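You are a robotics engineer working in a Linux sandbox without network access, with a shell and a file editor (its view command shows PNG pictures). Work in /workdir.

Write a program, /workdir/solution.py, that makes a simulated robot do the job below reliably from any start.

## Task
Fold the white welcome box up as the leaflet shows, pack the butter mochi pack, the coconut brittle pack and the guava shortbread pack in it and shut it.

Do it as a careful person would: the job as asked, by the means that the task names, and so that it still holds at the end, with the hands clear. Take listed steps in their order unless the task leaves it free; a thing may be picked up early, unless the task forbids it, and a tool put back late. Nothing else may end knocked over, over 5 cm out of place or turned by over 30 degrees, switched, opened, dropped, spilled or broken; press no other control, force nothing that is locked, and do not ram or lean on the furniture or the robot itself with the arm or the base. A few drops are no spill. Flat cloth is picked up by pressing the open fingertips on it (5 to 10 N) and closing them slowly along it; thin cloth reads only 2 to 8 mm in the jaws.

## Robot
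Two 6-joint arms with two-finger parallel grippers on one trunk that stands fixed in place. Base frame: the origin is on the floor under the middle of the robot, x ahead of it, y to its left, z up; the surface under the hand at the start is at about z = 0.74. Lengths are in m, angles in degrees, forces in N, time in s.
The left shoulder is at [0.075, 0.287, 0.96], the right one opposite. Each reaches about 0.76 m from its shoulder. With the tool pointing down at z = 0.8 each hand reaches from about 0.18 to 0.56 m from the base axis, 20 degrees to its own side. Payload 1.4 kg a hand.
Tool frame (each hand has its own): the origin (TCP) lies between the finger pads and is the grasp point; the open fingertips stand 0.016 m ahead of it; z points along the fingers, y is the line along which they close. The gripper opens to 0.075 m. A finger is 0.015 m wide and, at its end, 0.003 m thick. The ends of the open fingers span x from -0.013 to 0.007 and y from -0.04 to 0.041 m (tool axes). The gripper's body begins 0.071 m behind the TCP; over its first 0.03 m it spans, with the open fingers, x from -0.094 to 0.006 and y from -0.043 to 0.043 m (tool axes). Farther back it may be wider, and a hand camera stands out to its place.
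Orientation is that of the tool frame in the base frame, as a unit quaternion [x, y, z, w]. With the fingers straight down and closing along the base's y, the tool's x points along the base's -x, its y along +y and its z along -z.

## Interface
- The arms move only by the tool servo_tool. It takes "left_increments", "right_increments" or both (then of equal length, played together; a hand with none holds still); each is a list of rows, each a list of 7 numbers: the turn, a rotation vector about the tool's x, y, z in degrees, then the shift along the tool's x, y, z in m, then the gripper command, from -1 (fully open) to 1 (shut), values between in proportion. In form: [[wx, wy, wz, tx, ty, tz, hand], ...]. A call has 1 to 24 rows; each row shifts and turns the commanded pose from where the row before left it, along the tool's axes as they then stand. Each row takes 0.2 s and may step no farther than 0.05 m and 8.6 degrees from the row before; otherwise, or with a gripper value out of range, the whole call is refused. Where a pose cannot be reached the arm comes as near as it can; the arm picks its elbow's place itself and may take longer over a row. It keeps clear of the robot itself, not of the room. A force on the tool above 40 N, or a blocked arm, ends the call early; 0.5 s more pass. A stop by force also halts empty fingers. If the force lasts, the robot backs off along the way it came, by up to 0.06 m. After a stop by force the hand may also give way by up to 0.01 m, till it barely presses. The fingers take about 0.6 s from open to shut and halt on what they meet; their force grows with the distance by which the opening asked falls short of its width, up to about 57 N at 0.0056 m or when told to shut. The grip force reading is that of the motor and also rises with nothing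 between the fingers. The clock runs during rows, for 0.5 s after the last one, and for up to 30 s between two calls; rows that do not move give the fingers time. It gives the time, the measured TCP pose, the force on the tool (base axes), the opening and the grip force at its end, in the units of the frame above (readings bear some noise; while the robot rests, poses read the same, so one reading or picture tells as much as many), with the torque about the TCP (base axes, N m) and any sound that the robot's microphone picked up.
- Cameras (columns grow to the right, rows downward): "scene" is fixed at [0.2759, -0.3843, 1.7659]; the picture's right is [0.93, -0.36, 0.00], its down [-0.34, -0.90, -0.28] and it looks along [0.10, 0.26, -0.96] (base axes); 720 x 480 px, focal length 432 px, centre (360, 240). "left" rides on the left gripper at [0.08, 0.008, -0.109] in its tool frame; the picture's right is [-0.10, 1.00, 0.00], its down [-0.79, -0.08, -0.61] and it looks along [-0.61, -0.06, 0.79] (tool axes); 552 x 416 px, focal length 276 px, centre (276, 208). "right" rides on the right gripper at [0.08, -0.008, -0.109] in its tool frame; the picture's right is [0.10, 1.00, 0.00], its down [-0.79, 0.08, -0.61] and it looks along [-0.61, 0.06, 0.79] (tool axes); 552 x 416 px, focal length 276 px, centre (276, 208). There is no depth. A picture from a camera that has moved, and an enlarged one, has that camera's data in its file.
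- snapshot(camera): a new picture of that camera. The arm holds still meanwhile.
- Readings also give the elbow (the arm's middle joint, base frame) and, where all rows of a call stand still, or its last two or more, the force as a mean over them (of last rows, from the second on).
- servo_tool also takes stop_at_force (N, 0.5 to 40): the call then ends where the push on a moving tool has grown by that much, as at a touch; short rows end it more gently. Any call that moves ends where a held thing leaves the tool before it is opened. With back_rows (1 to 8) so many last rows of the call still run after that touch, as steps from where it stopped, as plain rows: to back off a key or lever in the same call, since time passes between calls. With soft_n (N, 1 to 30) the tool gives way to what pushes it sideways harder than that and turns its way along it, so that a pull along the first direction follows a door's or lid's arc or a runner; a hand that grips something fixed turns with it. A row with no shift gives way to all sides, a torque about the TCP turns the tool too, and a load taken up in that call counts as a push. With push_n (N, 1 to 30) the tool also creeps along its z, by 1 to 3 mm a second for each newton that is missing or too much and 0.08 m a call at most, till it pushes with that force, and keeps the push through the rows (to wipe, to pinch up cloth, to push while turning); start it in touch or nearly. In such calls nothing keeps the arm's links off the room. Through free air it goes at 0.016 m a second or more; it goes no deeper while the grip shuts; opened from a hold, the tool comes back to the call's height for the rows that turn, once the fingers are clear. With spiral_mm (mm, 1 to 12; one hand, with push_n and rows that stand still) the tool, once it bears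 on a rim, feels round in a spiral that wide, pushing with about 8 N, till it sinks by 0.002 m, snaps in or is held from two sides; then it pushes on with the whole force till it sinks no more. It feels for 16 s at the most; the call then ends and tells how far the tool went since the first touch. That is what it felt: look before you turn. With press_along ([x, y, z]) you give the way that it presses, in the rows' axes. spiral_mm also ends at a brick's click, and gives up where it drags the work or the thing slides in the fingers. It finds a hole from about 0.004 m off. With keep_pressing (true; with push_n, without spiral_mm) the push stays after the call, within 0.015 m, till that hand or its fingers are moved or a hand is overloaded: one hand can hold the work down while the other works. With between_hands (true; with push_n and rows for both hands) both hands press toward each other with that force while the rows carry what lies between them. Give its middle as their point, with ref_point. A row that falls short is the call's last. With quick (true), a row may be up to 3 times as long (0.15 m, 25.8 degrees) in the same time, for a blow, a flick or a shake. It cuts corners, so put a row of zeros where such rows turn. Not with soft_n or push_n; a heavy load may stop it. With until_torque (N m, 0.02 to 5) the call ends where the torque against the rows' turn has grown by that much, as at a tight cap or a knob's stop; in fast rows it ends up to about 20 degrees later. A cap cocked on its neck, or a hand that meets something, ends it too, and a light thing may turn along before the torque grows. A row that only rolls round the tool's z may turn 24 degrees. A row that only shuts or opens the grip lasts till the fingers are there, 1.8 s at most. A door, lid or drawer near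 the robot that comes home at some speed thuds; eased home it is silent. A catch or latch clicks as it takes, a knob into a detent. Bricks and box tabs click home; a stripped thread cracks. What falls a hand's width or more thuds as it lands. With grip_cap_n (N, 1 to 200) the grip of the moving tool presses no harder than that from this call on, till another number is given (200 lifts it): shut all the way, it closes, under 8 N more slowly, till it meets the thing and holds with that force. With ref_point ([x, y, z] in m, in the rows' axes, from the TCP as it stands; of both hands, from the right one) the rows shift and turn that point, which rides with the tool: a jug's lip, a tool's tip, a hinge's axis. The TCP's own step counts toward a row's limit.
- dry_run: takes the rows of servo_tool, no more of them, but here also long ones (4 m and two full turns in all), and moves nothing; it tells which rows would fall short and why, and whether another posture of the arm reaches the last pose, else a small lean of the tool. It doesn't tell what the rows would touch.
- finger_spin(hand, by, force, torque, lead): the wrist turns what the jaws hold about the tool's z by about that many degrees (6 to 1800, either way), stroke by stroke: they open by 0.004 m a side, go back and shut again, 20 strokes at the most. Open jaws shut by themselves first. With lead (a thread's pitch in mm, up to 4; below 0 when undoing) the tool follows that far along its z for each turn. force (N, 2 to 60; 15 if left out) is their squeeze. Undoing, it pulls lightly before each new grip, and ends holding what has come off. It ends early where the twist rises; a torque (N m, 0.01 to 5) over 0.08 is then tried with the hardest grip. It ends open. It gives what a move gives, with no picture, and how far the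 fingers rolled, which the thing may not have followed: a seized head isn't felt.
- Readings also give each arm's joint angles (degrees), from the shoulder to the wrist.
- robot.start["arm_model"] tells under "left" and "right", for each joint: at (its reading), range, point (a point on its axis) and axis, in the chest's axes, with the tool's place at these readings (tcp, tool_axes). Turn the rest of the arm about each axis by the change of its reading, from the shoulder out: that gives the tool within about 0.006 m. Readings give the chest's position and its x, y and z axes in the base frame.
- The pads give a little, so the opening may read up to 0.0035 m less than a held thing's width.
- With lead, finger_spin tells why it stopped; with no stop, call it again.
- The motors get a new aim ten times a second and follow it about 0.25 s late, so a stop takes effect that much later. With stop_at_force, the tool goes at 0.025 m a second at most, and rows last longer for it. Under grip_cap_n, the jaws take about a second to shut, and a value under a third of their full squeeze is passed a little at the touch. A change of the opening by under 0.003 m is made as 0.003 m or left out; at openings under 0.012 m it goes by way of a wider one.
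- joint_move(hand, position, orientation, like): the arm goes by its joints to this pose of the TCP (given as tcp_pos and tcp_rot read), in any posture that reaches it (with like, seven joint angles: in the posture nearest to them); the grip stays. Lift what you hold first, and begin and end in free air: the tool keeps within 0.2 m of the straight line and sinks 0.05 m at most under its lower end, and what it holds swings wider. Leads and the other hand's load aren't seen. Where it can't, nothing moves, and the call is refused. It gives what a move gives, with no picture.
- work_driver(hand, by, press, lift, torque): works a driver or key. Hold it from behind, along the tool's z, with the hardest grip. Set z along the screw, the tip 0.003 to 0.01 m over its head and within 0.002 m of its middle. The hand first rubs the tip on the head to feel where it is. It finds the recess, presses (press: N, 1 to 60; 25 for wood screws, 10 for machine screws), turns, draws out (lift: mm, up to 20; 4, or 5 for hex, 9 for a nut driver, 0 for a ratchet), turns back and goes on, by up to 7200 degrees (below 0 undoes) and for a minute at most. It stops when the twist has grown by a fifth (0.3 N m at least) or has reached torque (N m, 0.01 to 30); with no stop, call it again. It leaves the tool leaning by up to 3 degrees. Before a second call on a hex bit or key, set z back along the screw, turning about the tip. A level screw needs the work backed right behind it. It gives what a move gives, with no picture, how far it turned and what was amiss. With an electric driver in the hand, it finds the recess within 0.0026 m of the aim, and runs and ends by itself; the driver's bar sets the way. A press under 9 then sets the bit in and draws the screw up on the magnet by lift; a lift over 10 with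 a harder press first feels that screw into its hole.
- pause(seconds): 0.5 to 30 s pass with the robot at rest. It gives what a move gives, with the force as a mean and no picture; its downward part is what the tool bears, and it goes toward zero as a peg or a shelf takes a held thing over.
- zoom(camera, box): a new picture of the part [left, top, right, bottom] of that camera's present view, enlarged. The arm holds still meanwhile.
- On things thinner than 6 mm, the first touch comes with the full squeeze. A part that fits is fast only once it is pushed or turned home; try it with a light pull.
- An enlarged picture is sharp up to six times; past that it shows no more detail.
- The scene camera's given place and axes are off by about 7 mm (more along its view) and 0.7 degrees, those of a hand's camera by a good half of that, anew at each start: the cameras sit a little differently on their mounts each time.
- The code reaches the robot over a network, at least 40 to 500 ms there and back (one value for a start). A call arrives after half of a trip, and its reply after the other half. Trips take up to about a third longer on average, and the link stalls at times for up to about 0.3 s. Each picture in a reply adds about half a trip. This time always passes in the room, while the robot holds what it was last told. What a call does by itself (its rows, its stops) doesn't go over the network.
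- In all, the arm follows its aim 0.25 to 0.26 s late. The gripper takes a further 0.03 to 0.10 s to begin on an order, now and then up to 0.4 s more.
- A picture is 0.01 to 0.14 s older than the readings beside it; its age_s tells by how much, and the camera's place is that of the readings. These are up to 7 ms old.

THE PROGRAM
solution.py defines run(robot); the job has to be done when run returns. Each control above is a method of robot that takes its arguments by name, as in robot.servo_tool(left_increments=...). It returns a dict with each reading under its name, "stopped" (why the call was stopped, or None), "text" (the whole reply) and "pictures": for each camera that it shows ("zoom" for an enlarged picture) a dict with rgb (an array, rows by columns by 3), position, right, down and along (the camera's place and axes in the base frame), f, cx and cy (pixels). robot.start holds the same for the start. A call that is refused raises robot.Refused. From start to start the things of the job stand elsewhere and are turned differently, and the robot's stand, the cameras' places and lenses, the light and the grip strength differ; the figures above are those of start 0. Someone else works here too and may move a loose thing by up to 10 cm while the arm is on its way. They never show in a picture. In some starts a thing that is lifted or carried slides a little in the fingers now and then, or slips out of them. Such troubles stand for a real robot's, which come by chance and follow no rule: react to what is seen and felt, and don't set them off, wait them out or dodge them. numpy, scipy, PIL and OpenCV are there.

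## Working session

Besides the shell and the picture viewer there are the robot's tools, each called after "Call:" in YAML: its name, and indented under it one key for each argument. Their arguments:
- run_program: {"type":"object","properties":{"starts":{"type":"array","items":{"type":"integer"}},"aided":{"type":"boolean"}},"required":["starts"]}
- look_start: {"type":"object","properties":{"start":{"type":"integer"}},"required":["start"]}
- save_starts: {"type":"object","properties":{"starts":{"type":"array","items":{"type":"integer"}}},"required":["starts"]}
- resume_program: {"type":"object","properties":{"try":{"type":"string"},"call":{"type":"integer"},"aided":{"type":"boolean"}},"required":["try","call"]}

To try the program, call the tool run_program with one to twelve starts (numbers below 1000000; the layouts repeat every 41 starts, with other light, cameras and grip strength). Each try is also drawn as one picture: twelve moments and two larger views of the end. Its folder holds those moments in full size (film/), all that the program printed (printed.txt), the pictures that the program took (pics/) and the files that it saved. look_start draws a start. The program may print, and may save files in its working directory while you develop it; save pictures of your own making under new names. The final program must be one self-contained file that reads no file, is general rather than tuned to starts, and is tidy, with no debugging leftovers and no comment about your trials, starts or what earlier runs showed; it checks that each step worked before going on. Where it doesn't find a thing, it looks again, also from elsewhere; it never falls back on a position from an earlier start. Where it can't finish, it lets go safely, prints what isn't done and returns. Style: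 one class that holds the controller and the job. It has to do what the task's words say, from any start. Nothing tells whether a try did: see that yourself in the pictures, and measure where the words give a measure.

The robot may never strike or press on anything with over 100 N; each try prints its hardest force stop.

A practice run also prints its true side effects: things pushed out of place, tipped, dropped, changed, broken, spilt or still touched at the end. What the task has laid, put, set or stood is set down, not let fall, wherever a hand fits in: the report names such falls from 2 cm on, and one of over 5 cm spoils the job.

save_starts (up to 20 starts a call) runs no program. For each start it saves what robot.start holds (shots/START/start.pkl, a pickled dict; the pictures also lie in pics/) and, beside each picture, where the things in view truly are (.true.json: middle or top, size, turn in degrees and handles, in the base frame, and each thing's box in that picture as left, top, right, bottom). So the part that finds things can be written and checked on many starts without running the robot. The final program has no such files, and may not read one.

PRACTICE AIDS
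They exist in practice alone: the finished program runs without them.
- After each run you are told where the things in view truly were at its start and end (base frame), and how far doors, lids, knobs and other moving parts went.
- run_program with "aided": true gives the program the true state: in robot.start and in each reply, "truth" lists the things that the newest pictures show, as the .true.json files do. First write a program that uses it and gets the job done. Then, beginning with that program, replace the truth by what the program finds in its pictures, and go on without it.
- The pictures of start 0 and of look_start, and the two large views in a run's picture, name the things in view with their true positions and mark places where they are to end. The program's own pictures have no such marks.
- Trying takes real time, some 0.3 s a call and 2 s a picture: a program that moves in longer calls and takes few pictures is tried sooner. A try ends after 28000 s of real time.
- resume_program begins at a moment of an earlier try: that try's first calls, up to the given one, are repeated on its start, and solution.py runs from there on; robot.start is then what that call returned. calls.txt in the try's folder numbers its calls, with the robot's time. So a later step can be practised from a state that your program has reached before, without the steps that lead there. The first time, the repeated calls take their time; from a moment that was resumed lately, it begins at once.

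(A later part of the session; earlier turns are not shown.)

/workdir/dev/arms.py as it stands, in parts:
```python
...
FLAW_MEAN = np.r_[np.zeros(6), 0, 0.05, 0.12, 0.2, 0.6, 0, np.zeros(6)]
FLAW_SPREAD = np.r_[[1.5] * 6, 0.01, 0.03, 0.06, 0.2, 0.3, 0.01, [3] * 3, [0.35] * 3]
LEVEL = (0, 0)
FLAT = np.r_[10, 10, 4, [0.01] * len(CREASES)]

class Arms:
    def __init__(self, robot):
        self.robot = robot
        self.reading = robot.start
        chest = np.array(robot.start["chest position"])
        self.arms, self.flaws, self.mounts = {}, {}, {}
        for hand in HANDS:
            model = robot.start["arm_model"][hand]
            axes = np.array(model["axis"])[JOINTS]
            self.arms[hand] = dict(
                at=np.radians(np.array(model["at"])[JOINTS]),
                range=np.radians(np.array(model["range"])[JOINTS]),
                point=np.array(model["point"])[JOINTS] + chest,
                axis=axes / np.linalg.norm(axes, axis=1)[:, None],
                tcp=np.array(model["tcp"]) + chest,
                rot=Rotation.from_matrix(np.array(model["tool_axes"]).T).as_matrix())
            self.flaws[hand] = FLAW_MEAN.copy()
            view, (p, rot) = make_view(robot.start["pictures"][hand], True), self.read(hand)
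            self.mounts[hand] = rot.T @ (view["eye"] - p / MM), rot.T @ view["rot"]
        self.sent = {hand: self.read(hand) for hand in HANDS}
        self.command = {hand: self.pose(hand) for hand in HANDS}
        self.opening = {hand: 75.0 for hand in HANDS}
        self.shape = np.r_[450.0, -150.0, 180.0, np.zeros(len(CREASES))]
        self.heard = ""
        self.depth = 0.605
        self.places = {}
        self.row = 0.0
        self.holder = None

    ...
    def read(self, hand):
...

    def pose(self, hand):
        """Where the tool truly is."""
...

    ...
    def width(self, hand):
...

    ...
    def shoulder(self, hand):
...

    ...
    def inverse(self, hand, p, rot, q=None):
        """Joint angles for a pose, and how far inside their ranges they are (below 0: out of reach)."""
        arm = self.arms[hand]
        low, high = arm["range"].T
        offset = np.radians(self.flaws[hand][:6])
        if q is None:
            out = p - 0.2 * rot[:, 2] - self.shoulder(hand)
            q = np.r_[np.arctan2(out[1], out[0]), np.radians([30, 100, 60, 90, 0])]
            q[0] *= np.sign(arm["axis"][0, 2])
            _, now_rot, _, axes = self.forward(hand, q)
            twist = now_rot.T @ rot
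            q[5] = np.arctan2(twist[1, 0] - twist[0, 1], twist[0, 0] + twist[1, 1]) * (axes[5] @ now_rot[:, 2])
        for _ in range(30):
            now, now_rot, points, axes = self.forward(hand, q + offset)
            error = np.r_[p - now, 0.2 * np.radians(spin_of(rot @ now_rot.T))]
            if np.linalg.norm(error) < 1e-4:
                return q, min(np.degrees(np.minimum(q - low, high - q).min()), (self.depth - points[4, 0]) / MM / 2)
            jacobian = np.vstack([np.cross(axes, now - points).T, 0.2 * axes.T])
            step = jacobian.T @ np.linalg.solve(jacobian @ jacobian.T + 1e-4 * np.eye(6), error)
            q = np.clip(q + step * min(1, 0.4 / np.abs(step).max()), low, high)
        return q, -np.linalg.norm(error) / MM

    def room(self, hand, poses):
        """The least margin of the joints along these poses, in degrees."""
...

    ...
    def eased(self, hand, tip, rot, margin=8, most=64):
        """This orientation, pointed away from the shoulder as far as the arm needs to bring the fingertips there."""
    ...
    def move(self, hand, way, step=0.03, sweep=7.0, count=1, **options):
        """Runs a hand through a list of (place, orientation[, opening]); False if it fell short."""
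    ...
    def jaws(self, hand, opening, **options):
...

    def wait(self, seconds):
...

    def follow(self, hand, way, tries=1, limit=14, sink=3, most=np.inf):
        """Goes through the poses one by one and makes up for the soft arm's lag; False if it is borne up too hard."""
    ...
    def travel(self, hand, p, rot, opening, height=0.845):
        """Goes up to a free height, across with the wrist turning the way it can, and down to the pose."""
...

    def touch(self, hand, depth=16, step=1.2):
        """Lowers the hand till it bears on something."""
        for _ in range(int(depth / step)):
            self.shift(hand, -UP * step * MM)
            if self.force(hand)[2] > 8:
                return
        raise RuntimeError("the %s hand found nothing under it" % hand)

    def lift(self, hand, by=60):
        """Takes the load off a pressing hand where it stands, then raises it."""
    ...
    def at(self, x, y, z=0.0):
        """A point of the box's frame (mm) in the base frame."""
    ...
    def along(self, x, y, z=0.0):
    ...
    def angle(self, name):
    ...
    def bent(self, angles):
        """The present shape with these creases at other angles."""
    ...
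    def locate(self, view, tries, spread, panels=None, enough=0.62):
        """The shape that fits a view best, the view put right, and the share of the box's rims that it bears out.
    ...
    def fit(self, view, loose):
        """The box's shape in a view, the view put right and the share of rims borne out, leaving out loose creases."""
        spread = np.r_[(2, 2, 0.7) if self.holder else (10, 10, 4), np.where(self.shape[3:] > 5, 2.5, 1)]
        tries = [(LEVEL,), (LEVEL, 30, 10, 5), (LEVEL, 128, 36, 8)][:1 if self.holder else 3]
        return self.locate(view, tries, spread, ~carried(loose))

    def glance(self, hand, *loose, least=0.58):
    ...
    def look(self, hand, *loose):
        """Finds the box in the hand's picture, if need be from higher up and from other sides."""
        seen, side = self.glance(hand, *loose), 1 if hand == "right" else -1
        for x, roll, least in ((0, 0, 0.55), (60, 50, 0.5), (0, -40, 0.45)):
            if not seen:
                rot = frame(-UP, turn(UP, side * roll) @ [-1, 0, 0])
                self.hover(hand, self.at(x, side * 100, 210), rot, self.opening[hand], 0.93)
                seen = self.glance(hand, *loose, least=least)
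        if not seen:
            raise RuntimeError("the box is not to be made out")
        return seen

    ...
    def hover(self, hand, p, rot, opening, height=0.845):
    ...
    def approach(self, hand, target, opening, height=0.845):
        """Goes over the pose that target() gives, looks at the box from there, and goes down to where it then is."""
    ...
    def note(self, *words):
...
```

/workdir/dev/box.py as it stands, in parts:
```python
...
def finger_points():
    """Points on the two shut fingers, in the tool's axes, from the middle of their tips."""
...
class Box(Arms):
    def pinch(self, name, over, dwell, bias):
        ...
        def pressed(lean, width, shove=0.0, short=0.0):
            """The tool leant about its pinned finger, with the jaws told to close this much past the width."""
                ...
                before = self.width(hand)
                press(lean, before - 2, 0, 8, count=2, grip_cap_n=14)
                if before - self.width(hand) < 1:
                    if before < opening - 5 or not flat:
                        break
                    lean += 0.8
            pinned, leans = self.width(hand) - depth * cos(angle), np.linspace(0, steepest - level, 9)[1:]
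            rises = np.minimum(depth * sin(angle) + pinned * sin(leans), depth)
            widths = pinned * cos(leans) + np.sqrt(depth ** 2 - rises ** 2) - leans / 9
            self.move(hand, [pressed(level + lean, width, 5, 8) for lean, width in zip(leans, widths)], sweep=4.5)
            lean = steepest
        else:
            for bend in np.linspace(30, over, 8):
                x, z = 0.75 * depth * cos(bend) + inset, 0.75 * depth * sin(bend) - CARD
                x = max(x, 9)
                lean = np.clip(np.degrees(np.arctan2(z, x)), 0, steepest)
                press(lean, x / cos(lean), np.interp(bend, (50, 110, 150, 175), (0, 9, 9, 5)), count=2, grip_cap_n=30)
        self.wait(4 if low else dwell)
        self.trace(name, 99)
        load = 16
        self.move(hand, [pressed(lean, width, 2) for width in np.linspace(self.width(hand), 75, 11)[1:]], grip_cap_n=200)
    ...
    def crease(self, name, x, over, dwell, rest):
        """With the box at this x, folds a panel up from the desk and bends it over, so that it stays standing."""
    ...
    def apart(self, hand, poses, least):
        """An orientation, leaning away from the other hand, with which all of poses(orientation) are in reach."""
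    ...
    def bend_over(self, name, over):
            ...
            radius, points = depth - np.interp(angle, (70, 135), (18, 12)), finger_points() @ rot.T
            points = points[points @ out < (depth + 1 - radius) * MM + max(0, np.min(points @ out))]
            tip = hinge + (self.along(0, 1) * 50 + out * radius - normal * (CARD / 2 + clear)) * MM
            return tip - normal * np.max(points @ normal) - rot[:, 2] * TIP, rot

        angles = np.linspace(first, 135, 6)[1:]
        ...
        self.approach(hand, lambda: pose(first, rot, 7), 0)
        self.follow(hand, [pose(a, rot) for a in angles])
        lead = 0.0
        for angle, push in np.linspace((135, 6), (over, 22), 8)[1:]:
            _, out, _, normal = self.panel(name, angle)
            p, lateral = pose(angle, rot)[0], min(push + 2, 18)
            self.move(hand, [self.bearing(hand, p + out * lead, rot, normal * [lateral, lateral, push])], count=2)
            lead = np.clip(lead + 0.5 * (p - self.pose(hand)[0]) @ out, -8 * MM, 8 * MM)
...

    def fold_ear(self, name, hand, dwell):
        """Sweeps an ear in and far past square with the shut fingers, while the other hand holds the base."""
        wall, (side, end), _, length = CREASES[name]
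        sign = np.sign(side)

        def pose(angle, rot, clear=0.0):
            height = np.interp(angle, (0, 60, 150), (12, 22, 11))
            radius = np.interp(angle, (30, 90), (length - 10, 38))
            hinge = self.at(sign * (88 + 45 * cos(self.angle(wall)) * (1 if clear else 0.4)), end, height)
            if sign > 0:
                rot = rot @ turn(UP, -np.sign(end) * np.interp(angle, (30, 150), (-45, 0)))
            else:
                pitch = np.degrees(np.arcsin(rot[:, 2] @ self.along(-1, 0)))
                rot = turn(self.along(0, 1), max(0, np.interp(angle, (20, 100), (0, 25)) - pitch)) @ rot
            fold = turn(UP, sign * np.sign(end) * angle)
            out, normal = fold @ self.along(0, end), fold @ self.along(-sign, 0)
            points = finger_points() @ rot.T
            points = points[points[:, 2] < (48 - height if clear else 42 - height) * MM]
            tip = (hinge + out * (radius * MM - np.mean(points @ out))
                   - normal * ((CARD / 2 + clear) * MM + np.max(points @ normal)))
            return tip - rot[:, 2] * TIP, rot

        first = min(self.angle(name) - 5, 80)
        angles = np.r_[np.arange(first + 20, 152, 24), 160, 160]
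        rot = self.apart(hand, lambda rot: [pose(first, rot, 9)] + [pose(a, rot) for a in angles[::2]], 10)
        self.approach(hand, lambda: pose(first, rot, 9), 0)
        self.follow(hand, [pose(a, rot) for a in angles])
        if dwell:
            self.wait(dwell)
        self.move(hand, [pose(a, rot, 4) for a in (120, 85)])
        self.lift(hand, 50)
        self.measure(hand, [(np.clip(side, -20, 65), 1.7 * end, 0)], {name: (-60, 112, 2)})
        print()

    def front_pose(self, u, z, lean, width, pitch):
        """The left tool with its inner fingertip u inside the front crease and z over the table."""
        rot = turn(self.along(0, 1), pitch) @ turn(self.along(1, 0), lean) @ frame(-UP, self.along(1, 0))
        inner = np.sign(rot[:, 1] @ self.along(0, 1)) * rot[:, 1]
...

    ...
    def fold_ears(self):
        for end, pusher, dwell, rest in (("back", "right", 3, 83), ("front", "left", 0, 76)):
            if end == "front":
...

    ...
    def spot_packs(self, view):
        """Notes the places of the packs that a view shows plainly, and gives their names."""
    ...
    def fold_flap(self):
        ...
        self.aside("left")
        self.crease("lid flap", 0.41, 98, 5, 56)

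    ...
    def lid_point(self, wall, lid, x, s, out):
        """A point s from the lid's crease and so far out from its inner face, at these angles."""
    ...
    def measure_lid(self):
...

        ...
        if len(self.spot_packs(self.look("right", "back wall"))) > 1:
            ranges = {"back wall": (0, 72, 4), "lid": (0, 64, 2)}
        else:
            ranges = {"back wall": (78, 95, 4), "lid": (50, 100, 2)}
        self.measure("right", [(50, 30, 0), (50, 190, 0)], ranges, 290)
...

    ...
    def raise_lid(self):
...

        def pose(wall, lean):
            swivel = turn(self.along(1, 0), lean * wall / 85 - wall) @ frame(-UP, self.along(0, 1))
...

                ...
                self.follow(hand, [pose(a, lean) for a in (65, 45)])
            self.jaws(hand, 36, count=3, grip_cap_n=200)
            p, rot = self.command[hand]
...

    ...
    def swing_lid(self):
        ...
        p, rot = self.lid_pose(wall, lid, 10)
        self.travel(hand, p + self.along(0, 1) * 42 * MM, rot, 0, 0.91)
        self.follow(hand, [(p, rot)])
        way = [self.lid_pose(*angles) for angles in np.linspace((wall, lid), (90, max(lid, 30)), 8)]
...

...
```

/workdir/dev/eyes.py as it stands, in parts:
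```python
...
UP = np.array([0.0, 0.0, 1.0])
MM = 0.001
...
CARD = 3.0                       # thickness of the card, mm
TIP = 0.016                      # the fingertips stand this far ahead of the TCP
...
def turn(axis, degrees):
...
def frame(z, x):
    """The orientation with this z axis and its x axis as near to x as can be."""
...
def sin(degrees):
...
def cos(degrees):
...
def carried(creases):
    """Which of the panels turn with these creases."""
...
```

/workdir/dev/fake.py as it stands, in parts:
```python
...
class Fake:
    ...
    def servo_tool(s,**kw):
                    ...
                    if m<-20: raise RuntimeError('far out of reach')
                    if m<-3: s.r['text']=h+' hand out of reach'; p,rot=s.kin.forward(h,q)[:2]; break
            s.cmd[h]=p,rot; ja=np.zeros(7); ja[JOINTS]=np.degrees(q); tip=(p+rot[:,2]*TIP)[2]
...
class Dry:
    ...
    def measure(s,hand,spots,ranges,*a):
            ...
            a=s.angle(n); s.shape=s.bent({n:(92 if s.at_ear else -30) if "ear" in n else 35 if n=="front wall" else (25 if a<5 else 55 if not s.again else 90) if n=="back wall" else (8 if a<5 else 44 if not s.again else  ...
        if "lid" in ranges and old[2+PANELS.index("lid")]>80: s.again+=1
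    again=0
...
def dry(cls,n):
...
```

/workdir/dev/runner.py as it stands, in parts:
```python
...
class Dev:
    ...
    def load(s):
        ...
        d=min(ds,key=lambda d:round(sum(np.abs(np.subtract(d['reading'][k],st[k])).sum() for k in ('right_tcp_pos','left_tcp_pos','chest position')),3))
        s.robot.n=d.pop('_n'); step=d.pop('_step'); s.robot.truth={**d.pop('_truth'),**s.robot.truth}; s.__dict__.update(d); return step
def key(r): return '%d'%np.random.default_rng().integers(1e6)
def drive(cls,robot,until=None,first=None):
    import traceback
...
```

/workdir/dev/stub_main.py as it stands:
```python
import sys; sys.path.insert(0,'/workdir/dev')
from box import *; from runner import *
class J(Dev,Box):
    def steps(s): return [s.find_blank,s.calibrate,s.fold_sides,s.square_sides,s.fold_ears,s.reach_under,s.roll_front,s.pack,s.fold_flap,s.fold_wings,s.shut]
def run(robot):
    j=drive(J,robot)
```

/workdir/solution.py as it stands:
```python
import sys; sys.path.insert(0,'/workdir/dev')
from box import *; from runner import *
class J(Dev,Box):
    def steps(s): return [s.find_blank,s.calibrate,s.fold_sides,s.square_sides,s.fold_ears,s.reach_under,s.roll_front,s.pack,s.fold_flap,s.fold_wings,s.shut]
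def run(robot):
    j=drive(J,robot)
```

```bash
cd /workdir/dev; python - <<'E'
import re
a=open('arms.py').read()
a=a.replace('''            self.flaws[hand] = FLAW_MEAN.copy()
''','''            self.arms[hand]["range"][2, 0] = np.radians(STRETCHED)
            self.flaws[hand] = FLAW_MEAN.copy()
''')
a=a.replace('''LEVEL = (0, 0)
''','''STRETCHED = 26                   # with the elbow straighter than this, the force readings go wild
LEVEL = (0, 0)
''')
a=a.replace("def touch(self, hand, depth=16, step=1.2)","def touch(self, hand, depth=28, step=1.2)")
a=a.replace('''        spread = np.r_[(2, 2, 0.7) if self.holder else (10, 10, 4), np.where(self.shape[3:] > 5, 2.5, 1)]
        tries = [(LEVEL,), (LEVEL, 30, 10, 5), (LEVEL, 128, 36, 8)][:1 if self.holder else 3]
        return self.locate(view, tries, spread, ~carried(loose))
''','''        creases, panels = np.where(self.shape[3:] > 5, 2.5, 1), ~carried(loose)
        if self.holder:
            found = self.locate(view, [(LEVEL,)], np.r_[2, 2, 0.7, creases], panels)
            if found[2] > 0.5:
                return found
        return self.locate(view, [(LEVEL,), (LEVEL, 30, 10, 5), (LEVEL, 128, 36, 8)], np.r_[10, 10, 4, creases], panels)
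''')
a=a.replace('''        for x, roll, least in ((0, 0, 0.55), (60, 50, 0.5), (0, -40, 0.45)):
            if not seen:
                rot = frame(-UP, turn(UP, side * roll) @ [-1, 0, 0])
                self.hover(hand, self.at(x, side * 100, 210), rot, self.opening[hand], 0.93)
''','''        height = max(0.94, self.pose(hand)[0][2] - TIP)
        for x, y, roll, least in ((0, 100, 0, 0.55), (60, 100, 50, 0.5), (0, 100 if self.holder else 0, -40, 0.45)):
            if not seen:
                rot = frame(-UP, turn(UP, side * roll) @ [-1, 0, 0])
                self.hover(hand, self.at(x, side * y), rot, self.opening[hand], height)
''')
open('arms.py','w').write(a)
b=open('box.py').read()
b=b.replace('''            widths = pinned * cos(leans) + np.sqrt(depth ** 2 - rises ** 2) - leans / 9
            self.move(hand, [pressed(level + lean, width, 5, 8) for lean, width in zip(leans, widths)], sweep=4.5)
''','''            widths = pinned * cos(leans) + np.sqrt(depth ** 2 - rises ** 2) - leans / 9
            shorts = np.minimum(8, widths - pinned * sin(over) / sin(over - leans))
            self.move(hand, [pressed(level + lean, width, 5, short) for lean, width, short in zip(leans, widths, shorts)],
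                      sweep=4.5)
''')
b=b.replace('''            height = np.interp(angle, (0, 60, 150), (12, 22, 11))
''','''            height = np.interp(angle, (-5, 70, 150), (9, 25, 11))
''')
b=b.replace("np.interp(angle, (20, 100), (0, 25))","np.interp(angle, (70, 125), (0, 25))")
b=b.replace('''        self.follow(hand, [pose(a, rot) for a in angles])
        if dwell:
            self.wait(dwell)
        self.move(hand, [pose(a, rot, 4) for a in (120, 85)])
        self.lift(hand, 50)
''','''        self.note("pitch %.0f" % np.degrees(np.arcsin(rot[:, 2] @ self.along(-1, 0))))
        if self.follow(hand, [pose(a, rot) for a in angles], most=12):
            self.wait(dwell)
            self.move(hand, [pose(a, rot, 4) for a in (120, 85)])
        self.lift(hand, 50)
''')
b=b.replace('("front", "left", 0, 76)','("front", "left", 0.5, 76)')
b=b.replace('self.crease("lid flap", 0.41, 98, 5, 56)','self.crease("lid flap", 0.41, 98, 5, 53)')
open('box.py','w').write(b)
r=open('runner.py').read()
r=r.replace("s.__dict__.update(d); return step","s.__dict__.update(d)\n        for a in s.arms.values(): a['range'][2,0]=np.radians(26)\n        return step")
open('runner.py','w').write(r)
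E
python t_elbow.py 2>&1 | cut -c1-200; cd ..; sed 's/j=drive(J,robot)/j=drive(J,robot,until="fold_ears")/' dev/stub_main.py > solution.py; cat solution.py | tail -2
```

```text
-10 0.5052 | 0 0.5125 | 2 0.5135 | 6 0.5151 | 10 0.5160 | 14 0.5163 | 18 0.5159 | 22 0.5149 | 26 0.5133 | 30 0.5111 | 35 0.5074 | 40 0.5028 | 
square_sides l36 r62; fold_ears l34 r67; reach_under l43 r84; roll_front l33 r79; pack l33 r33; fold_flap l999 r70; fold_wings l999 r58; shut l34 r62; 
square_sides l34 r56; fold_ears l36 r52; reach_under l35 r82; roll_front l28 r96; pack l43 r36; fold_flap l999 r67; fold_wings l999 r58; shut l35 r56; 
square_sides l54 r55; fold_ears l38 r61; reach_under l48 r90; roll_front l34 r64; pack l43 r46; fold_flap l999 r64; fold_wings l999 r60; shut l40 r54; 
def run(robot):
    j=drive(J,robot,until="fold_ears")
```

Call:
resume_program:
  try: "100_start4"
  call: 436
  aided: true

```text
start 4: the program ran to its end; ended at 770 s after 109 calls; force stops 0; side effects: none; picture: runs/101_start4/film.png
truly, at the start (base frame, m): white welcome box middle [0.424, -0.199, 0.741], turned 158.0 degrees; butter mochi pack middle [0.304, 0.16, 0.751], turned 85.0 degrees; white welcome box inside top [0.424, -0.201, 0.743], turned 158.0 degrees; coconut brittle pack middle [0.478, 0.074, 0.749], turned -61.0 degrees; guava shortbread pack middle [0.333, 0.06, 0.75], turned -122.0 degrees; white welcome box right side middle [0.322, -0.157, 0.741], turned to 0.0 degrees (shut 90.0, open 0.0); white welcome box right back ear middle [0.279, -0.264, 0.741], turned to 0.0 degrees (shut 90.0, open 0.0); white welcome box back wall middle [0.381, -0.306, 0.741], turned to -0.0 degrees (shut 90.0, open 0.0); white welcome box right front ear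 middle [0.367, -0.049, 0.741], turned to -0.0 degrees (shut 90.0, open 0.0); white welcome box front wall middle [0.468, -0.092, 0.741], turned to -0.0 degrees (shut 90.0, open 0.0); white welcome box wall top middle [0.479, -0.067, 0.741], turned to -0.0 degrees (shut 90.0, open 0.0); white welcome box left side middle [0.527, -0.241, 0.741], turned to 0.0 degrees (shut 90.0, open 0.0); white welcome box inner wall middle [0.489, -0.042, 0.741], turned to 0.0 degrees (shut 90.0, open 0.0); white welcome box right lid wing middle [0.244, -0.374, 0.741], turned to 0.0 degrees (shut 90.0, open 0.0); white welcome box left back ear middle [0.483, -0.348, 0.741], turned to 0.0 degrees (shut 90.0, open 0.0); white welcome box lid middle [0.339, -0.409, 0.741], turned to 0.0 degrees (shut 90.0, open 0.0)
truly, at the end (base frame, m): white welcome box middle [0.406, -0.198, 0.742], turned 179.0 degrees; butter mochi pack middle [0.304, 0.16, 0.751], turned 85.0 degrees; white welcome box inside top [0.406, -0.199, 0.743], turned 179.0 degrees; coconut brittle pack middle [0.478, 0.074, 0.749], turned -61.0 degrees; guava shortbread pack middle [0.333, 0.06, 0.75], turned -122.0 degrees; white welcome box right front ear middle [0.348, -0.106, 0.767], turned to 84.3 degrees (shut 90.0, open 0.0); white welcome box left front ear middle [0.466, -0.108, 0.768], turned to 86.4 degrees (shut 90.0, open 0.0); white welcome box lid middle [0.402, -0.424, 0.742], turned to -0.0 degrees (shut 90.0, open 0.0); white welcome box right lid wing middle [0.302, -0.426, 0.742], turned to 0.1 degrees (shut 90.0, open 0.0); white welcome box front wall middle [0.407, -0.082, 0.742], turned to 1.0 degrees (shut 90.0, open 0.0); white welcome box wall top middle [0.408, -0.054, 0.742], turned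 to -0.0 degrees (shut 90.0, open 0.0); white welcome box inner wall middle [0.408, -0.028, 0.743], turned to -0.0 degrees (shut 90.0, open 0.0); white welcome box right back ear middle [0.344, -0.284, 0.767], turned to 91.3 degrees (shut 90.0, open 0.0); white welcome box lid flap middle [0.401, -0.53, 0.742], turned to 0.0 degrees (shut 90.0, open 0.0); white welcome box right side middle [0.318, -0.196, 0.766], turned to 87.4 degrees (shut 90.0, open 0.0); white welcome box back wall middle [0.404, -0.313, 0.742], turned to 0.0 degrees (shut 90.0, open 0.0)
truly, parts that move: white welcome box right side turns from 90 (shut) to 0 (open) degrees: 0 at the start, 0 to 160.2 on the way, 87.4 at the end; white welcome box right back ear turns from 90 (shut) to 0 (open) degrees: 0 at the start, -76.4 to 158.4 on the way, 91.3 at the end; white welcome box back wall turns from 90 (shut) to 0 (open) degrees: -0 at the start, -5.6 to 0.1 on the way, 0 at the end; white welcome box right front ear turns from 90 (shut) to 0 (open) degrees: -0 at the start, -76.4 to 153.4 on the way, 84.3 at the end; white welcome box front wall turns from 90 (shut) to 0 (open) degrees: -0 at the start, -0 to 1.3 on the way, 1 at the end; white welcome box wall top turns from 90 (shut) to 0 (open) degrees: -0 at the start, -0 to -0 on the way, -0 at the end; white welcome box left side turns from 90 (shut) to 0 (open) degrees: 0 at the start, 0 to 161.6 on the way, 84.8 at the end; white welcome box inner wall turns from 90 (shut) to 0 (open) degrees: 0 at the start, 0 to 0 on the way, -0 at the end
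fold_ears@545
 [545] t770 [0.406, -0.198] 179.0  lbe=89 lfe=86 ls=85 rbe=91 rfe=84 rs=87
```

Call:
resume_program:
  try: "100_start2"
  call: 466
  aided: true

```text
start 2: the program ran to its end; ended at 1026 s after 106 calls; force stops 0; side effects: none; picture: runs/102_start2/film.png
truly, at the start (base frame, m): white welcome box middle [0.478, -0.1, 0.741], turned 169.0 degrees; butter mochi pack middle [0.445, 0.218, 0.751], turned -91.0 degrees; white welcome box inside top [0.478, -0.102, 0.743], turned 169.0 degrees; coconut brittle pack middle [0.611, 0.229, 0.749], turned -109.0 degrees; guava shortbread pack middle [0.529, 0.146, 0.75], turned -87.0 degrees; white welcome box right side middle [0.369, -0.078, 0.741], turned to 0.0 degrees (shut 90.0, open 0.0); white welcome box right back ear middle [0.347, -0.191, 0.741], turned to 0.0 degrees (shut 90.0, open 0.0); white welcome box right front ear middle [0.392, 0.037, 0.741], turned to -0.0 degrees (shut 90.0, open 0.0); white welcome box back wall middle [0.455, -0.213, 0.741], turned to -0.0 degrees (shut 90.0, open 0.0); white welcome box front wall middle [0.501, 0.014, 0.741], turned to -0.0 degrees (shut 90.0, open 0.0); white welcome box right lid wing middle [0.334, -0.305, 0.741], turned to 0.0 degrees (shut 90.0, open 0.0); white welcome box wall top middle [0.506, 0.041, 0.741], turned to -0.0 degrees (shut 90.0, open 0.0); white welcome box inner wall middle [0.511, 0.067, 0.741], turned to 0.0 degrees (shut 90.0, open 0.0); white welcome box lid middle [0.434, -0.322, 0.741], turned to 0.0 degrees (shut 90.0, open 0.0); white welcome box left side middle [0.587, -0.121, 0.741], turned to 0.0 degrees (shut 90.0, open 0.0); white welcome box left back ear middle [0.564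, -0.234, 0.741], turned to 0.0 degrees (shut 90.0, open 0.0)
truly, at the end (base frame, m): white welcome box middle [0.403, -0.103, 0.742], turned 180.0 degrees; butter mochi pack middle [0.445, 0.218, 0.751], turned -91.0 degrees; white welcome box inside top [0.403, -0.105, 0.743], turned 180.0 degrees; coconut brittle pack middle [0.611, 0.229, 0.749], turned -109.0 degrees; guava shortbread pack middle [0.529, 0.146, 0.75], turned -87.0 degrees; white welcome box lid middle [0.401, -0.329, 0.741], turned to 0.0 degrees (shut 90.0, open 0.0); white welcome box left front ear middle [0.463, -0.014, 0.768], turned to 86.5 degrees (shut 90.0, open 0.0); white welcome box right lid wing middle [0.301, -0.332, 0.742], turned to 0.0 degrees (shut 90.0, open 0.0); white welcome box right front ear middle [0.346, -0.013, 0.766], turned to 87.0 degrees (shut 90.0, open 0.0); white welcome box wall top middle [0.404, 0.04, 0.742], turned to -0.0 degrees (shut 90.0, open 0.0); white welcome box inner wall middle [0.404, 0.067, 0.742], turned to -0.0 degrees (shut 90.0, open 0.0); white welcome box front wall middle [0.404, 0.013, 0.742], turned to 0.3 degrees (shut 90.0, open 0.0); white welcome box right back ear middle [0.342, -0.19, 0.766], turned to 91.7 degrees (shut 90.0, open 0.0); white welcome box lid flap middle [0.401, -0.435, 0.742], turned to 0.0 degrees (shut 90.0, open 0.0); white welcome box back wall middle [0.402, -0.219, 0.741], turned to -0.0 degrees (shut 90.0, open 0.0); white welcome box left lid wing middle [0.502, -0.333, 0.742], turned to 0.0 degrees (shut 90.0, open 0.0)
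truly, parts that move: white welcome box right side turns from 90 (shut) to 0 (open) degrees: 0 at the start, 0 to 161.6 on the way, 88.1 at the end; white welcome box right back ear turns from 90 (shut) to 0 (open) degrees: 0 at the start, -78.9 to 157.7 on the way, 91.7 at the end; white welcome box right front ear turns from 90 (shut) to 0 (open) degrees: -0 at the start, -78.9 to 154.8 on the way, 87 at the end; white welcome box back wall turns from 90 (shut) to 0 (open) degrees: -0 at the start, -0.6 to 0.2 on the way, -0 at the end; white welcome box front wall turns from 90 (shut) to 0 (open) degrees: -0 at the start, -0 to 0.3 on the way, 0.3 at the end; white welcome box right lid wing turns from 90 (shut) to 0 (open) degrees: 0 at the start, 0 to 0 on the way, 0 at the end; white welcome box wall top turns from 90 (shut) to 0 (open) degrees: -0 at the start, -0 to -0 on the way, -0 at the end; white welcome box inner wall turns from 90 (shut) to 0 (open) degrees: 0 at the start, 0 to 0 on the way, -0 at the end
fold_ears@572
 [572] t1026 [0.403, -0.103] 180.0  lbe=92 lfe=86 ls=85 rbe=92 rfe=87 rs=88
```

Call:
resume_program:
  try: "100_start11"
  call: 441
  aided: true

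```text
start 11: the program ran to its end; ended at 867 s after 105 calls; force stops 0; side effects: none; picture: runs/103_start11/film.png
truly, at the start (base frame, m): white welcome box middle [0.452, -0.168, 0.741], turned 175.0 degrees; butter mochi pack middle [0.276, 0.094, 0.751], turned 176.0 degrees; white welcome box inside top [0.452, -0.17, 0.743], turned 175.0 degrees; coconut brittle pack middle [0.421, 0.2, 0.749], turned 88.0 degrees; guava shortbread pack middle [0.383, 0.111, 0.75], turned -101.0 degrees; white welcome box right front ear middle [0.351, -0.042, 0.741], turned to -0.0 degrees (shut 90.0, open 0.0); white welcome box right side middle [0.341, -0.16, 0.741], turned to 0.0 degrees (shut 90.0, open 0.0); white welcome box inner wall middle [0.465, 0.001, 0.741], turned to 0.0 degrees (shut 90.0, open 0.0); white welcome box wall top middle [0.463, -0.026, 0.741], turned to -0.0 degrees (shut 90.0, open 0.0); white welcome box right back ear middle [0.333, -0.274, 0.741], turned to 0.0 degrees (shut 90.0, open 0.0); white welcome box front wall middle [0.461, -0.053, 0.741], turned to -0.0 degrees (shut 90.0, open 0.0); white welcome box back wall middle [0.443, -0.284, 0.741], turned to -0.0 degrees (shut 90.0, open 0.0); white welcome box right lid wing middle [0.333, -0.389, 0.741], turned to 0.0 degrees (shut 90.0, open 0.0); white welcome box left front ear middle [0.571, -0.06, 0.741], turned to -0.0 degrees (shut 90.0, open 0.0); white welcome box left side middle [0.562, -0.177, 0.741], turned to 0.0 degrees (shut 90.0, open 0.0); white welcome box lid middle [0.434, -0.394, 0.741], turned to 0.0 degrees (shut 90.0, open 0.0)
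truly, at the end (base frame, m): white welcome box middle [0.415, -0.169, 0.742], turned 179.0 degrees; butter mochi pack middle [0.276, 0.094, 0.751], turned 176.0 degrees; white welcome box inside top [0.415, -0.17, 0.743], turned 179.0 degrees; coconut brittle pack middle [0.421, 0.2, 0.749], turned 88.0 degrees; guava shortbread pack middle [0.383, 0.111, 0.75], turned -101.0 degrees; white welcome box lid middle [0.41, -0.395, 0.742], turned to -0.0 degrees (shut 90.0, open 0.0); white welcome box left front ear middle [0.477, -0.082, 0.768], turned to 89.8 degrees (shut 90.0, open 0.0); white welcome box right lid wing middle [0.309, -0.396, 0.742], turned to 0.0 degrees (shut 90.0, open 0.0); white welcome box right front ear middle [0.358, -0.076, 0.767], turned to 83.5 degrees (shut 90.0, open 0.0); white welcome box wall top middle [0.419, -0.025, 0.742], turned to -0.0 degrees (shut 90.0, open 0.0); white welcome box inner wall middle [0.419, 0.001, 0.742], turned to -0.0 degrees (shut 90.0, open 0.0); white welcome box front wall middle [0.418, -0.053, 0.742], turned to 0.1 degrees (shut 90.0, open 0.0); white welcome box right back ear middle [0.352, -0.253, 0.767], turned to 94.3 degrees (shut 90.0, open 0.0); white welcome box lid flap middle [0.407, -0.501, 0.742], turned to 0.0 degrees (shut 90.0, open 0.0); white welcome box back wall middle [0.413, -0.284, 0.742], turned to 0.0 degrees (shut 90.0, open 0.0); white welcome box left lid wing middle [0.511, -0.4, 0.742], turned to 0.1 degrees (shut 90.0, open 0.0)
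truly, parts that move: white welcome box right front ear turns from 90 (shut) to 0 (open) degrees: -0 at the start, -72.3 to 150.8 on the way, 83.5 at the end; white welcome box right side turns from 90 (shut) to 0 (open) degrees: 0 at the start, 0 to 158.9 on the way, 86.3 at the end; white welcome box inner wall turns from 90 (shut) to 0 (open) degrees: 0 at the start, 0 to 0 on the way, -0 at the end; white welcome box wall top turns from 90 (shut) to 0 (open) degrees: -0 at the start, -0 to -0 on the way, -0 at the end; white welcome box right back ear turns from 90 (shut) to 0 (open) degrees: 0 at the start, -72.3 to 162.9 on the way, 94.3 at the end; white welcome box front wall turns from 90 (shut) to 0 (open) degrees: -0 at the start, -0 to 0.2 on the way, 0.1 at the end; white welcome box back wall turns from 90 (shut) to 0 (open) degrees: -0 at the start, -0.1 to 0.2 on the way, 0 at the end; white welcome box right lid wing turns from 90 (shut) to 0 (open) degrees: 0 at the start, 0 to 0 on the way, 0 at the end
fold_ears@546
 [546] t867 [0.415, -0.169] 179.0  lbe=92 lfe=90 ls=86 rbe=94 rfe=84 rs=86
```

```bash
cd /workdir; for d in $(ls -d runs/* | tail -3); do echo $d; sed -E 's/ L[rl]([0-9]+)\([^)]*\)[^;]*;/ L\1/g' $d/log.txt | cut -c1-420; done
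```

```text
runs/101_start4
   pitch -0; -28,94 d1 F-0; -9,94 d2 F2; 12,94 d1 F1; 38,93 d2 F-1; 62,91 d2 F2; 89,92 d1 F2; 115,92 d1 F2; 140,90 d1 F-2; 158,89 d2 F-1; 158,88 d1 F-2;  L86 M rbe=91+1;
   pitch 16; -30,96 d3 F-2; -9,96 d1 F-2; 15,96 d2 F-2; 19,98 d14 F-2; 28,103 d18 F-5<-2,-1,-1>; 34,96 d31 F5<0,2,0>; 90,92 d15 F3; 137,93 d4 F2; 153,93 d14 F2; 155,85 d5 F1;  L62 M lbe=89+3;
 L720:88/w0/F18    pitch 0; -19,86 d2 F-1; -4,86 d2 F-2; 12,86 d2 F1; 40,87 d2 F2; 62,87 d2 F1; 84,88 d2 F3; 109,88 d1 F2; 132,88 d1 F1; 153,88 d0 F0; 153,88 d0 F2;  L73 M rfe=84-0;
   pitch 26; -26,84 d5 F-3; -9,84 d1 F-3; 19,89 d2 F-2; 38,90 d1 F-3; 60,89 d1 F-1; 86,89 d3 F2; 112,90 d1 F2; 136,90 d1 F1; 157,85 d1 F2; 158,85 d1 F2;  L53 L68 M lfe=86-0;

== fold_ears [545] t770 [0.406, -0.198] 179.0  lbe=89 lfe=86 ls=85 rbe=91 rfe=84 rs=87
runs/102_start2
   pitch -0; -25,96 d1 F3; -15,96 d1 F2; 8,96 d2 F1; 28,94 d7 F1; 58,92 d2 F1; 82,92 d3 F3; 109,92 d2 F3; 137,92 d1 F2; 158,91 d2 F-2; 157,91 d1 F-2;  L77 M rbe=92+0;
   pitch 15; -34,97 d3 F-2; -12,97 d1 F-2; 8,97 d3 F-3; 20,96 d9 F-3<-2,-2,0>; 38,94 d13 F0; 87,92 d8 F2; 106,92 d16 F-0; 127,88 d5 F0; 158,84 d3 F2; 158,84 d2 F2;  L59 M lbe=92-2;
 L680:90/w0/F29    pitch 0; -24,90 d1 F-1; -12,90 d0 F-1; 9,90 d1 F3; 38,91 d1 F1; 58,89 d3 F1; 84,89 d2 F2; 109,89 d1 F2; 133,90 d1 F1; 154,88 d1 F2; 155,88 d1 F3;  L70 M rfe=87-1;
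   pitch 16; -25,84 d4 F-1; -6,85 d1 F-2; 15,89 d1 F-3; 35,89 d1 F-2; 57,89 d2 F-3; 80,89 d2 F1; 101,90 d1 F2; 123,90 d4 F-0; 154,85 d3 F2; 154,85 d2 F2;  L58 M lfe=86+4;

== fold_ears [572] t1026 [0.403, -0.103] 180.0  lbe=92 lfe=86 ls=85 rbe=92 rfe=87 rs=88
runs/103_start11
   pitch -0; -15,91 d3 F2; -2,91 d1 F2; 19,91 d3 F2; 42,91 d3 F1; 65,89 d2 F2<-1,-2,0>; 92,89 d1 F2; 116,89 d1 F2; 144,89 d1 F-2; 163,89 d1 F-1; 163,89 d1 F-2;  L84 M rbe=94+2;
   pitch 12; -34,96 d11 F-1; -5,96 d9 F-3; 14,96 d7 F-2; 18,96 d16 F-2; 49,93 d10 F-3; 89,92 d14 F-1; 108,92 d12 F-1; 136,90 d4 F2; 159,85 d5 F2; 159,85 d5 F2;  L67 M lbe=92+2;
 L760:89/w0/F34    pitch 0; -14,86 d1 F-2; -5,86 d1 F-0; 21,86 d1 F1; 46,86 d1 F0; 67,86 d2 F0; 91,86 d2 F1; 110,86 d2 F1; 135,86 d2 F2; 151,86 d1 F2; 151,86 d1 F0;  L71 M rfe=84+0;
   pitch 27; -37,85 d3 F-3<-2,1,0>; -13,85 d2 F-2; 16,90 d1 F-4; 36,92 d2 F-2; 60,92 d2 F-4; 91,92 d2 F3; 116,92 d1 F1; 141,90 d2 F2; 162,86 d1 F2; 162,86 d1 F2;  L63 M lfe=90+2;

== fold_ears [546] t867 [0.415, -0.169] 179.0  lbe=92 lfe=90 ls=86 rbe=94 rfe=84 rs=86
```

```bash
cd /workdir/dev; python - <<'E'
b=open('box.py').read()
i=b.index('    def fold_ear(self'); k=b.index('    def front_pose(self')
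b=b[:i]+'''    def fold_ear(self, name, hand, dwell):
        """Sweeps an ear in and far past square with the shut fingers, while the other hand holds the base.

        The fingers push low and rise as they go, or the ear's corner would dig into the card below."""
        wall, (side, end), _, length = CREASES[name]
        sign = np.sign(side)

        def pose(angle, clear=0.0):
            height = np.interp(angle, (-5, 70, 150), (9, 25, 11))
            radius = np.interp(angle, (30, 90), (length - 10, 38))
            hinge = self.at(sign * (88 + 45 * cos(self.angle(wall)) * (1 if clear else 0.4)), end, height)
            fold = turn(UP, sign * np.sign(end) * angle)
            out, normal = fold @ self.along(0, end), fold @ self.along(-sign, 0)
            rot = turn(self.along(1, 0), -12 * np.sign(end)) @ frame(-UP, self.along(1, 0))
            if sign > 0:
                rot = rot @ turn(UP, -np.sign(end) * np.interp(angle, (30, 150), (-45, 0)))
            else:
                rot = turn(self.along(0, 1), np.interp(angle, (70, 125), (0, 25))) @ rot
            rot = self.eased(hand, hinge + (out * radius - normal * (8 + clear) + UP * 5 * clear) * MM, rot, 6)
            points = finger_points() @ rot.T
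            points = points[points[:, 2] < (48 - height if clear else 42 - height) * MM]
            tip = (hinge + out * (radius * MM - np.mean(points @ out))
                   - normal * ((CARD / 2 + clear) * MM + np.max(points @ normal)))
            return tip - rot[:, 2] * TIP, rot

        first = min(self.angle(name) - 5, 80)
        angles = np.r_[np.arange(first + 20, 152, 24), 160, 160]
        self.approach(hand, lambda: pose(first, 9), 0)
        self.note("pitch", *["%.0f" % np.degrees(np.arcsin(pose(a)[1][:, 2] @ self.along(-1, 0))) for a in angles[:5]])
        if self.follow(hand, [pose(a) for a in angles], most=12):
            self.wait(dwell)
            self.move(hand, [pose(a, 4) for a in (120, 85)])
        self.lift(hand, 50)
        self.measure(hand, [(np.clip(side, -20, 65), 1.7 * end, 0)], {name: (-60, 112, 2)})
        print()

'''+b[k:]
open('box.py','w').write(b)
E
cat > t_ear.py <<'E'
from fake import *
import box; box.print=lambda *a:None
class B(Box): pass
for n,(x,y) in ((11,(422,-170)),(18,(392,-261)),(2,(415,-100)),(4,(408,-199))):
    j=dry(B,n); j.spot_packs(None); j.shape[:3]=x,y,180; j.row=y*MM; j.shape=j.bent({'right side':95,'left side':95,**{e:-44 for e in CREASES if 'ear' in e}})
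    j.note=lambda *a:print(*a,end='; ')
    j.fold_ears(); print()
j.shape[:3]=400,-200,180
print(turn(j.along(1,0),-12)@frame(-UP,j.along(1,0))[:,2], j.apart('right',lambda rot:[(j.at(0,0,20),rot)],10)[:,2])
E
python t_ear.py
```

```text
pitch -0 -0 -0 -0 -0; pitch 12 4 -0 -0 -0; pitch 0 0 0 0 0; !! left call 67 row 10 of 14 margin -57.2 [32. 83. 26. 45. 78. 33.] [ 0.6 -0.1  0.8] ['travel', 'approach', 'fold_ear', 'fold_ear', 'fold_ears']Traceback (most recent call last):
  File "/workdir/dev/t_ear.py", line 7, in <module>
    j.fold_ears(); print()
    ~~~~~~~~~~~^^
  File "/workdir/dev/box.py", line 325, in fold_ears
    self.fold_ear(name, pusher, dwell)
    ~~~~~~~~~~~~~^^^^^^^^^^^^^^^^^^^^^
  File "/workdir/dev/fake.py", line 33, in fold_ear
    def fold_ear(s,*a): s.at_ear=True; super().fold_ear(*a); s.at_ear=False
                                       ~~~~~~~~~~~~~~~~^^^^
  File "/workdir/dev/box.py", line 267, in fold_ear
    self.approach(hand, lambda: pose(first, 9), 0)
    ~~~~~~~~~~~~~^^^^^^^^^^^^^^^^^^^^^^^^^^^^^^^^^
  File "/workdir/dev/arms.py", line 413, in approach
    self.travel(hand, p + UP * heights[0], rot, opening, height)
    ~~~~~~~~~~~^^^^^^^^^^^^^^^^^^^^^^^^^^^^^^^^^^^^^^^^^^^^^^^^^
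  File "/workdir/dev/arms.py", line 245, in travel
    if self.move(hand, way, step=0.035, sweep=8, grip_cap_n=200):
       ~~~~~~~~~^^^^^^^^^^^^^^^^^^^^^^^^^^^^^^^^^^^^^^^^^^^^^^^^
  File "/workdir/dev/arms.py", line 171, in move
    self.reading = self.robot.servo_tool(**{hand + "_increments": rows[first:first + 24]}, **options)
                   ~~~~~~~~~~~~~~~~~~~~~^^^^^^^^^^^^^^^^^^^^^^^^^^^^^^^^^^^^^^^^^^^^^^^^^^^^^^^^^^^^^
  File "/workdir/dev/fake.py", line 21, in servo_tool
    if m<-20: raise RuntimeError('far out of reach')
              ^^^^^^^^^^^^^^^^^^^^^^^^^^^^^^^^^^^^^^
RuntimeError: far out of reach
```

```bash
cd /workdir/dev; cat > t_ear2.py <<'E'
from fake import *
np.set_printoptions(precision=3,suppress=True)
j=dry(Box,11); j.shape[:3]=422,-170,180
tip=j.at(-135,-120,55); rot=turn(j.along(1,0),12)@frame(-UP,j.along(1,0))
axis=np.cross(tip-j.shoulder('left'),UP)
for more in range(0,64,4):
    t=turn(axis,more)@rot; q,m=j.inverse('left',tip-t[:,2]*TIP,t); print(more,'%.1f'%m,np.degrees(q).round(),t[:,2])
E
python t_ear2.py
```

```text
0 -338.2 [ 30. 101.  26.  88.  80.  31.] [-0.    -0.208 -0.978]
4 -319.1 [30. 98. 26. 88. 79. 31.] [ 0.056 -0.247 -0.967]
8 -298.6 [30. 95. 26. 88. 79. 31.] [ 0.11  -0.286 -0.952]
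12 -276.1 [30. 91. 26. 88. 79. 31.] [ 0.164 -0.323 -0.932]
16 -158.7 [30. 83. 26. 69. 78. 31.] [ 0.217 -0.36  -0.907]
20 -25.5 [29. 77. 26. 54. 78. 31.] [ 0.268 -0.396 -0.878]
24 17.2 [29. 68. 44. 39. 77. 31.] [ 0.317 -0.431 -0.845]
28 22.6 [29. 62. 56. 28. 77. 31.] [ 0.364 -0.464 -0.807]
32 27.9 [29. 59. 65. 18. 76. 31.] [ 0.409 -0.496 -0.766]
36 33.1 [29. 56. 73. 10. 76. 31.] [ 0.451 -0.526 -0.721]
40 38.2 [29. 54. 79.  1. 76. 31.] [ 0.491 -0.554 -0.672]
44 43.1 [29. 53. 85. -7. 75. 32.] [ 0.528 -0.58  -0.62 ]
48 47.9 [ 29.  52.  89. -16.  75.  32.] [ 0.562 -0.604 -0.566]
52 52.5 [ 28.  52.  94. -24.  74.  32.] [ 0.593 -0.625 -0.508]
56 56.4 [ 28.  52.  97. -32.  74.  33.] [ 0.62  -0.644 -0.448]
60 48.5 [ 28.  53. 100. -40.  74.  33.] [ 0.644 -0.661 -0.385]
```

```bash
cd /workdir/dev; python - <<'E'
a=open('arms.py').read()
a=a.replace('''            self.arms[hand]["range"][2, 0] = np.radians(STRETCHED)
''','')
a=a.replace('''                return q, min(np.degrees(np.minimum(q - low, high - q).min()), (self.depth - points[4, 0]) / MM / 2)
''','''                spare = np.degrees(np.minimum(q - low, high - q).min())
                return q, min(spare, np.degrees(q[2]) - STRETCHED, (self.depth - points[4, 0]) / MM / 2)
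''')
a=a.replace("return q, -np.linalg.norm(error) / MM","return q, -STRETCHED - np.linalg.norm(error) / MM")
open('arms.py','w').write(a)
r=open('runner.py').read()
r=r.replace("for a in s.arms.values(): a['range'][2,0]=np.radians(26)","for a in s.arms.values(): a['range'][2,0]=np.radians(2)")
open('runner.py','w').write(r)
f=open('fake.py').read()
f=f.replace("if m<-20: raise","if m<-46: raise").replace("if m<-3: s.r","if m<-29: s.r")
open('fake.py','w').write(f)
b=open('box.py').read()
b=b.replace('''            rot = self.eased(hand, hinge + (out * radius - normal * (8 + clear) + UP * 5 * clear) * MM, rot, 6)
            points = finger_points() @ rot.T
            points = points[points[:, 2] < (48 - height if clear else 42 - height) * MM]
            tip = (hinge + out * (radius * MM - np.mean(points @ out))
                   - normal * ((CARD / 2 + clear) * MM + np.max(points @ normal)))
            return tip - rot[:, 2] * TIP, rot
''','''            tip = hinge + out * radius * MM
            for _ in range(3):
                rot = self.eased(hand, tip, rot, 7)
                points = finger_points() @ rot.T
                points = points[points[:, 2] < (48 - height if clear else 42 - height) * MM]
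                tip = (hinge + out * (radius * MM - np.mean(points @ out))
                       - normal * ((CARD / 2 + clear) * MM + np.max(points @ normal)))
            return tip - rot[:, 2] * TIP, rot
''')
open('box.py','w').write(b)
E
python t_ear.py
```

```text
pitch -0 -0 -0 -0 -0; pitch 16 8 -0 -0 -0; pitch 0 0 0 0 0; pitch 18 12 9 6 6; 
pitch -0 -0 -0 -0 -0; pitch 4 -0 -0 -0 -0; pitch 0 0 0 0 0; pitch 21 16 10 10 10; 
pitch -0 -0 -0 -0 -0; pitch 12 4 -0 -0 -0; pitch 0 0 0 0 0; pitch 10 7 0 0 0; 
pitch -0 -0 -0 -0 -0; pitch 8 4 -0 -0 -0; pitch 0 0 0 0 0; pitch 18 12 9 6 5; 
[ 0.   0.2 -1. ] [ 0.   0.2 -1. ]
```

```bash
cd /workdir/dev; python - <<'E'
b=open('box.py').read()
b=b.replace('''        self.travel(hand, p + self.along(0, 1) * 42 * MM, rot, 0, 0.91)
''','''        self.travel(hand, p + self.along(0, 1) * 42 * MM, rot, 0, max(0.91, self.lid_point(wall, lid, 0, 173, 0)[2] + 0.05))
''')
b=b.replace('''            ranges = {"back wall": (0, 72, 4), "lid": (0, 64, 2)}
''','''            ranges = {"back wall": (0, 72, 4), "lid": (0, 64, 2)}
            self.shape = self.bent({"back wall": min(self.angle("back wall"), 46), "lid": min(self.angle("lid"), 54)})
''')
open('box.py','w').write(b)
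E
cat > t_raise.py <<'E'
from fake import *
j=dry(Box,19); self=j
def pose(wall,lean,tilt):
    swivel = turn(self.along(1, 0), lean * wall / 85 - wall) @ frame(-UP, self.along(0, 1))
    return self.lid_point(wall, 0, 79, 105, 28), turn(self.along(1, 0), wall) @ turn(self.along(0, 1), tilt) @ swivel
for tilt in (-7,5):
  for y in (-30,-60,-90,-130):
    for x in (400,430,460):
        j.shape[:3]=x,y,178
        print((tilt,x,y),[int(j.room('right',[pose(a,l,tilt) for a in np.linspace(0,85,7)])) for l in (55,45,35,25)],end=' ')
    print()
E
python t_raise.py
```

```text
(-7, 400, -30) [-250, -136, -58, 4] (-7, 430, -30) [-228, -238, -83, 1] (-7, 460, -30) [-196, -223, -143, -43] 
(-7, 400, -60) [-162, -82, -29, 8] (-7, 430, -60) [-235, -110, -46, 5] (-7, 460, -60) [-226, -214, -71, 2] 
(-7, 400, -90) [-102, -49, 3, 11] (-7, 430, -90) [-133, -68, 1, 9] (-7, 460, -90) [-245, -95, -37, 6] 
(-7, 400, -130) [-57, 1, 9, 16] (-7, 430, -130) [-75, -29, 7, 14] (-7, 460, -130) [-100, -47, 4, 11] 
(5, 400, -30) [-142, -70, 1, 9] (5, 430, -30) [-239, -89, -32, 7] (5, 460, -30) [-174, -123, -49, 4] 
(5, 400, -60) [-86, -37, 6, 13] (5, 430, -60) [-105, -48, 4, 12] (5, 460, -60) [-137, -65, 1, 9] 
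(5, 400, -90) [-51, 3, 10, 17] (5, 430, -90) [-63, 1, 9, 15] (5, 460, -90) [-79, -31, 7, 14] 
(5, 400, -130) [2, 9, 15, 21] (5, 430, -130) [0, 8, 14, 20] (5, 460, -130) [-34, 6, 13, 19] 
```

```bash
cd /workdir/dev; python - <<'E'
b=open('box.py').read()
old=b[b.index('        def pose(wall, lean):'):b.index('            self.jaws(hand, 36, count=3, grip_cap_n=200)')]
new='''        def pose(wall, lean, tilt):
            swivel = turn(self.along(1, 0), lean * wall / 85 - wall) @ frame(-UP, self.along(0, 1))
            return self.lid_point(wall, 0, 79, 105, 28), turn(self.along(1, 0), wall) @ turn(self.along(0, 1), tilt) @ swivel

        grips = [(lean, -7) for lean in range(55, 20, -5)] + [(25, 0), (25, 5), (20, 5)]
        for _ in range(3):
            first, angles = self.angle("back wall"), np.linspace(self.angle("back wall"), 85, 7)
            grip = next((grip for grip in grips if self.room(hand, [pose(a, *grip) for a in angles]) > 6), grips[-1])
            self.note("grip", grip)
            self.approach(hand, lambda: pose(first, *grip), 36, 0.87)
            self.jaws(hand, 0, count=5, grip_cap_n=14)
            if self.width(hand) > 1:
                self.follow(hand, [pose(a, *grip) for a in angles[1:]])
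                self.wait(4)
                self.follow(hand, [pose(a, *grip) for a in (65, 45)])
'''
b=b.replace(old,new); open('box.py','w').write(b)
E
python t_dry.py 19 7 2>&1 | cut -c1-600; cp stub_main.py ../solution.py; grep "== pack" ../runs/100_start{0,19}/log.txt | cut -c1-60
```

```text
== 19 [424. -77. 195.]
fold_sides 131 1s; square_sides 202 2s; fold_ears 282 2s; reach_under 303 3s; roll_front 430 3s; b left [10, 0, 0] [336. 244. 161.] [433. -42. 180.] | c left [20, 0, 0] [468. 259. 240.] [433. -91. 180.] | g left [0, 0, 0] [439. 164. 180.] [430.  73. 180.] | g right [10, 0, 0] [430.  73. 180.] [ 433. -136.  180.] | pack 513 7s; fold_flap 579 8s; fold_wings 739 9s; FAIL the lid would not stay shut
shut 995 11s; 
== 7 [ 433. -182.  203.]
fold_sides 131 1s; square_sides 203 2s; fold_ears 283 2s; reach_under 304 3s; roll_front 431 3s; b left [0, 0, 0] [389. 157. 175.] [380. -32. 180.] | b right [0, 0, 0] [380. -32. 180.] [ 433. -147.  180.] | c left [12, 0, 0] [534. 199. 175.] [430. -32. 180.] | c right [0, 0, 0] [430. -32. 180.] [ 433. -196.  180.] | g left [24, 0, 0] [563.  99. 195.] [430. -32. 180.] | g right [10, 0, 0] [430. -32. 180.] [ 433. -241.  180.] | pack 546 9s; fold_flap 612 9s; fold_wings 787 11s; FAIL the lid would not stay shut
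shut 1043 13s; 
../runs/100_start0/log.txt:== pack [722] t1215 [0.434, -0.23
../runs/100_start19/log.txt:== pack [723] t1105 [0.424, -0.0
```

```bash
cd /workdir/dev; sed -i 's/old\[2+PANELS.index("lid")\]>80/old[2+PANELS.index("lid")]>50/' fake.py; cp box.py box_v6.py; cp arms.py arms_v7.py
```

```text
(no output)
```

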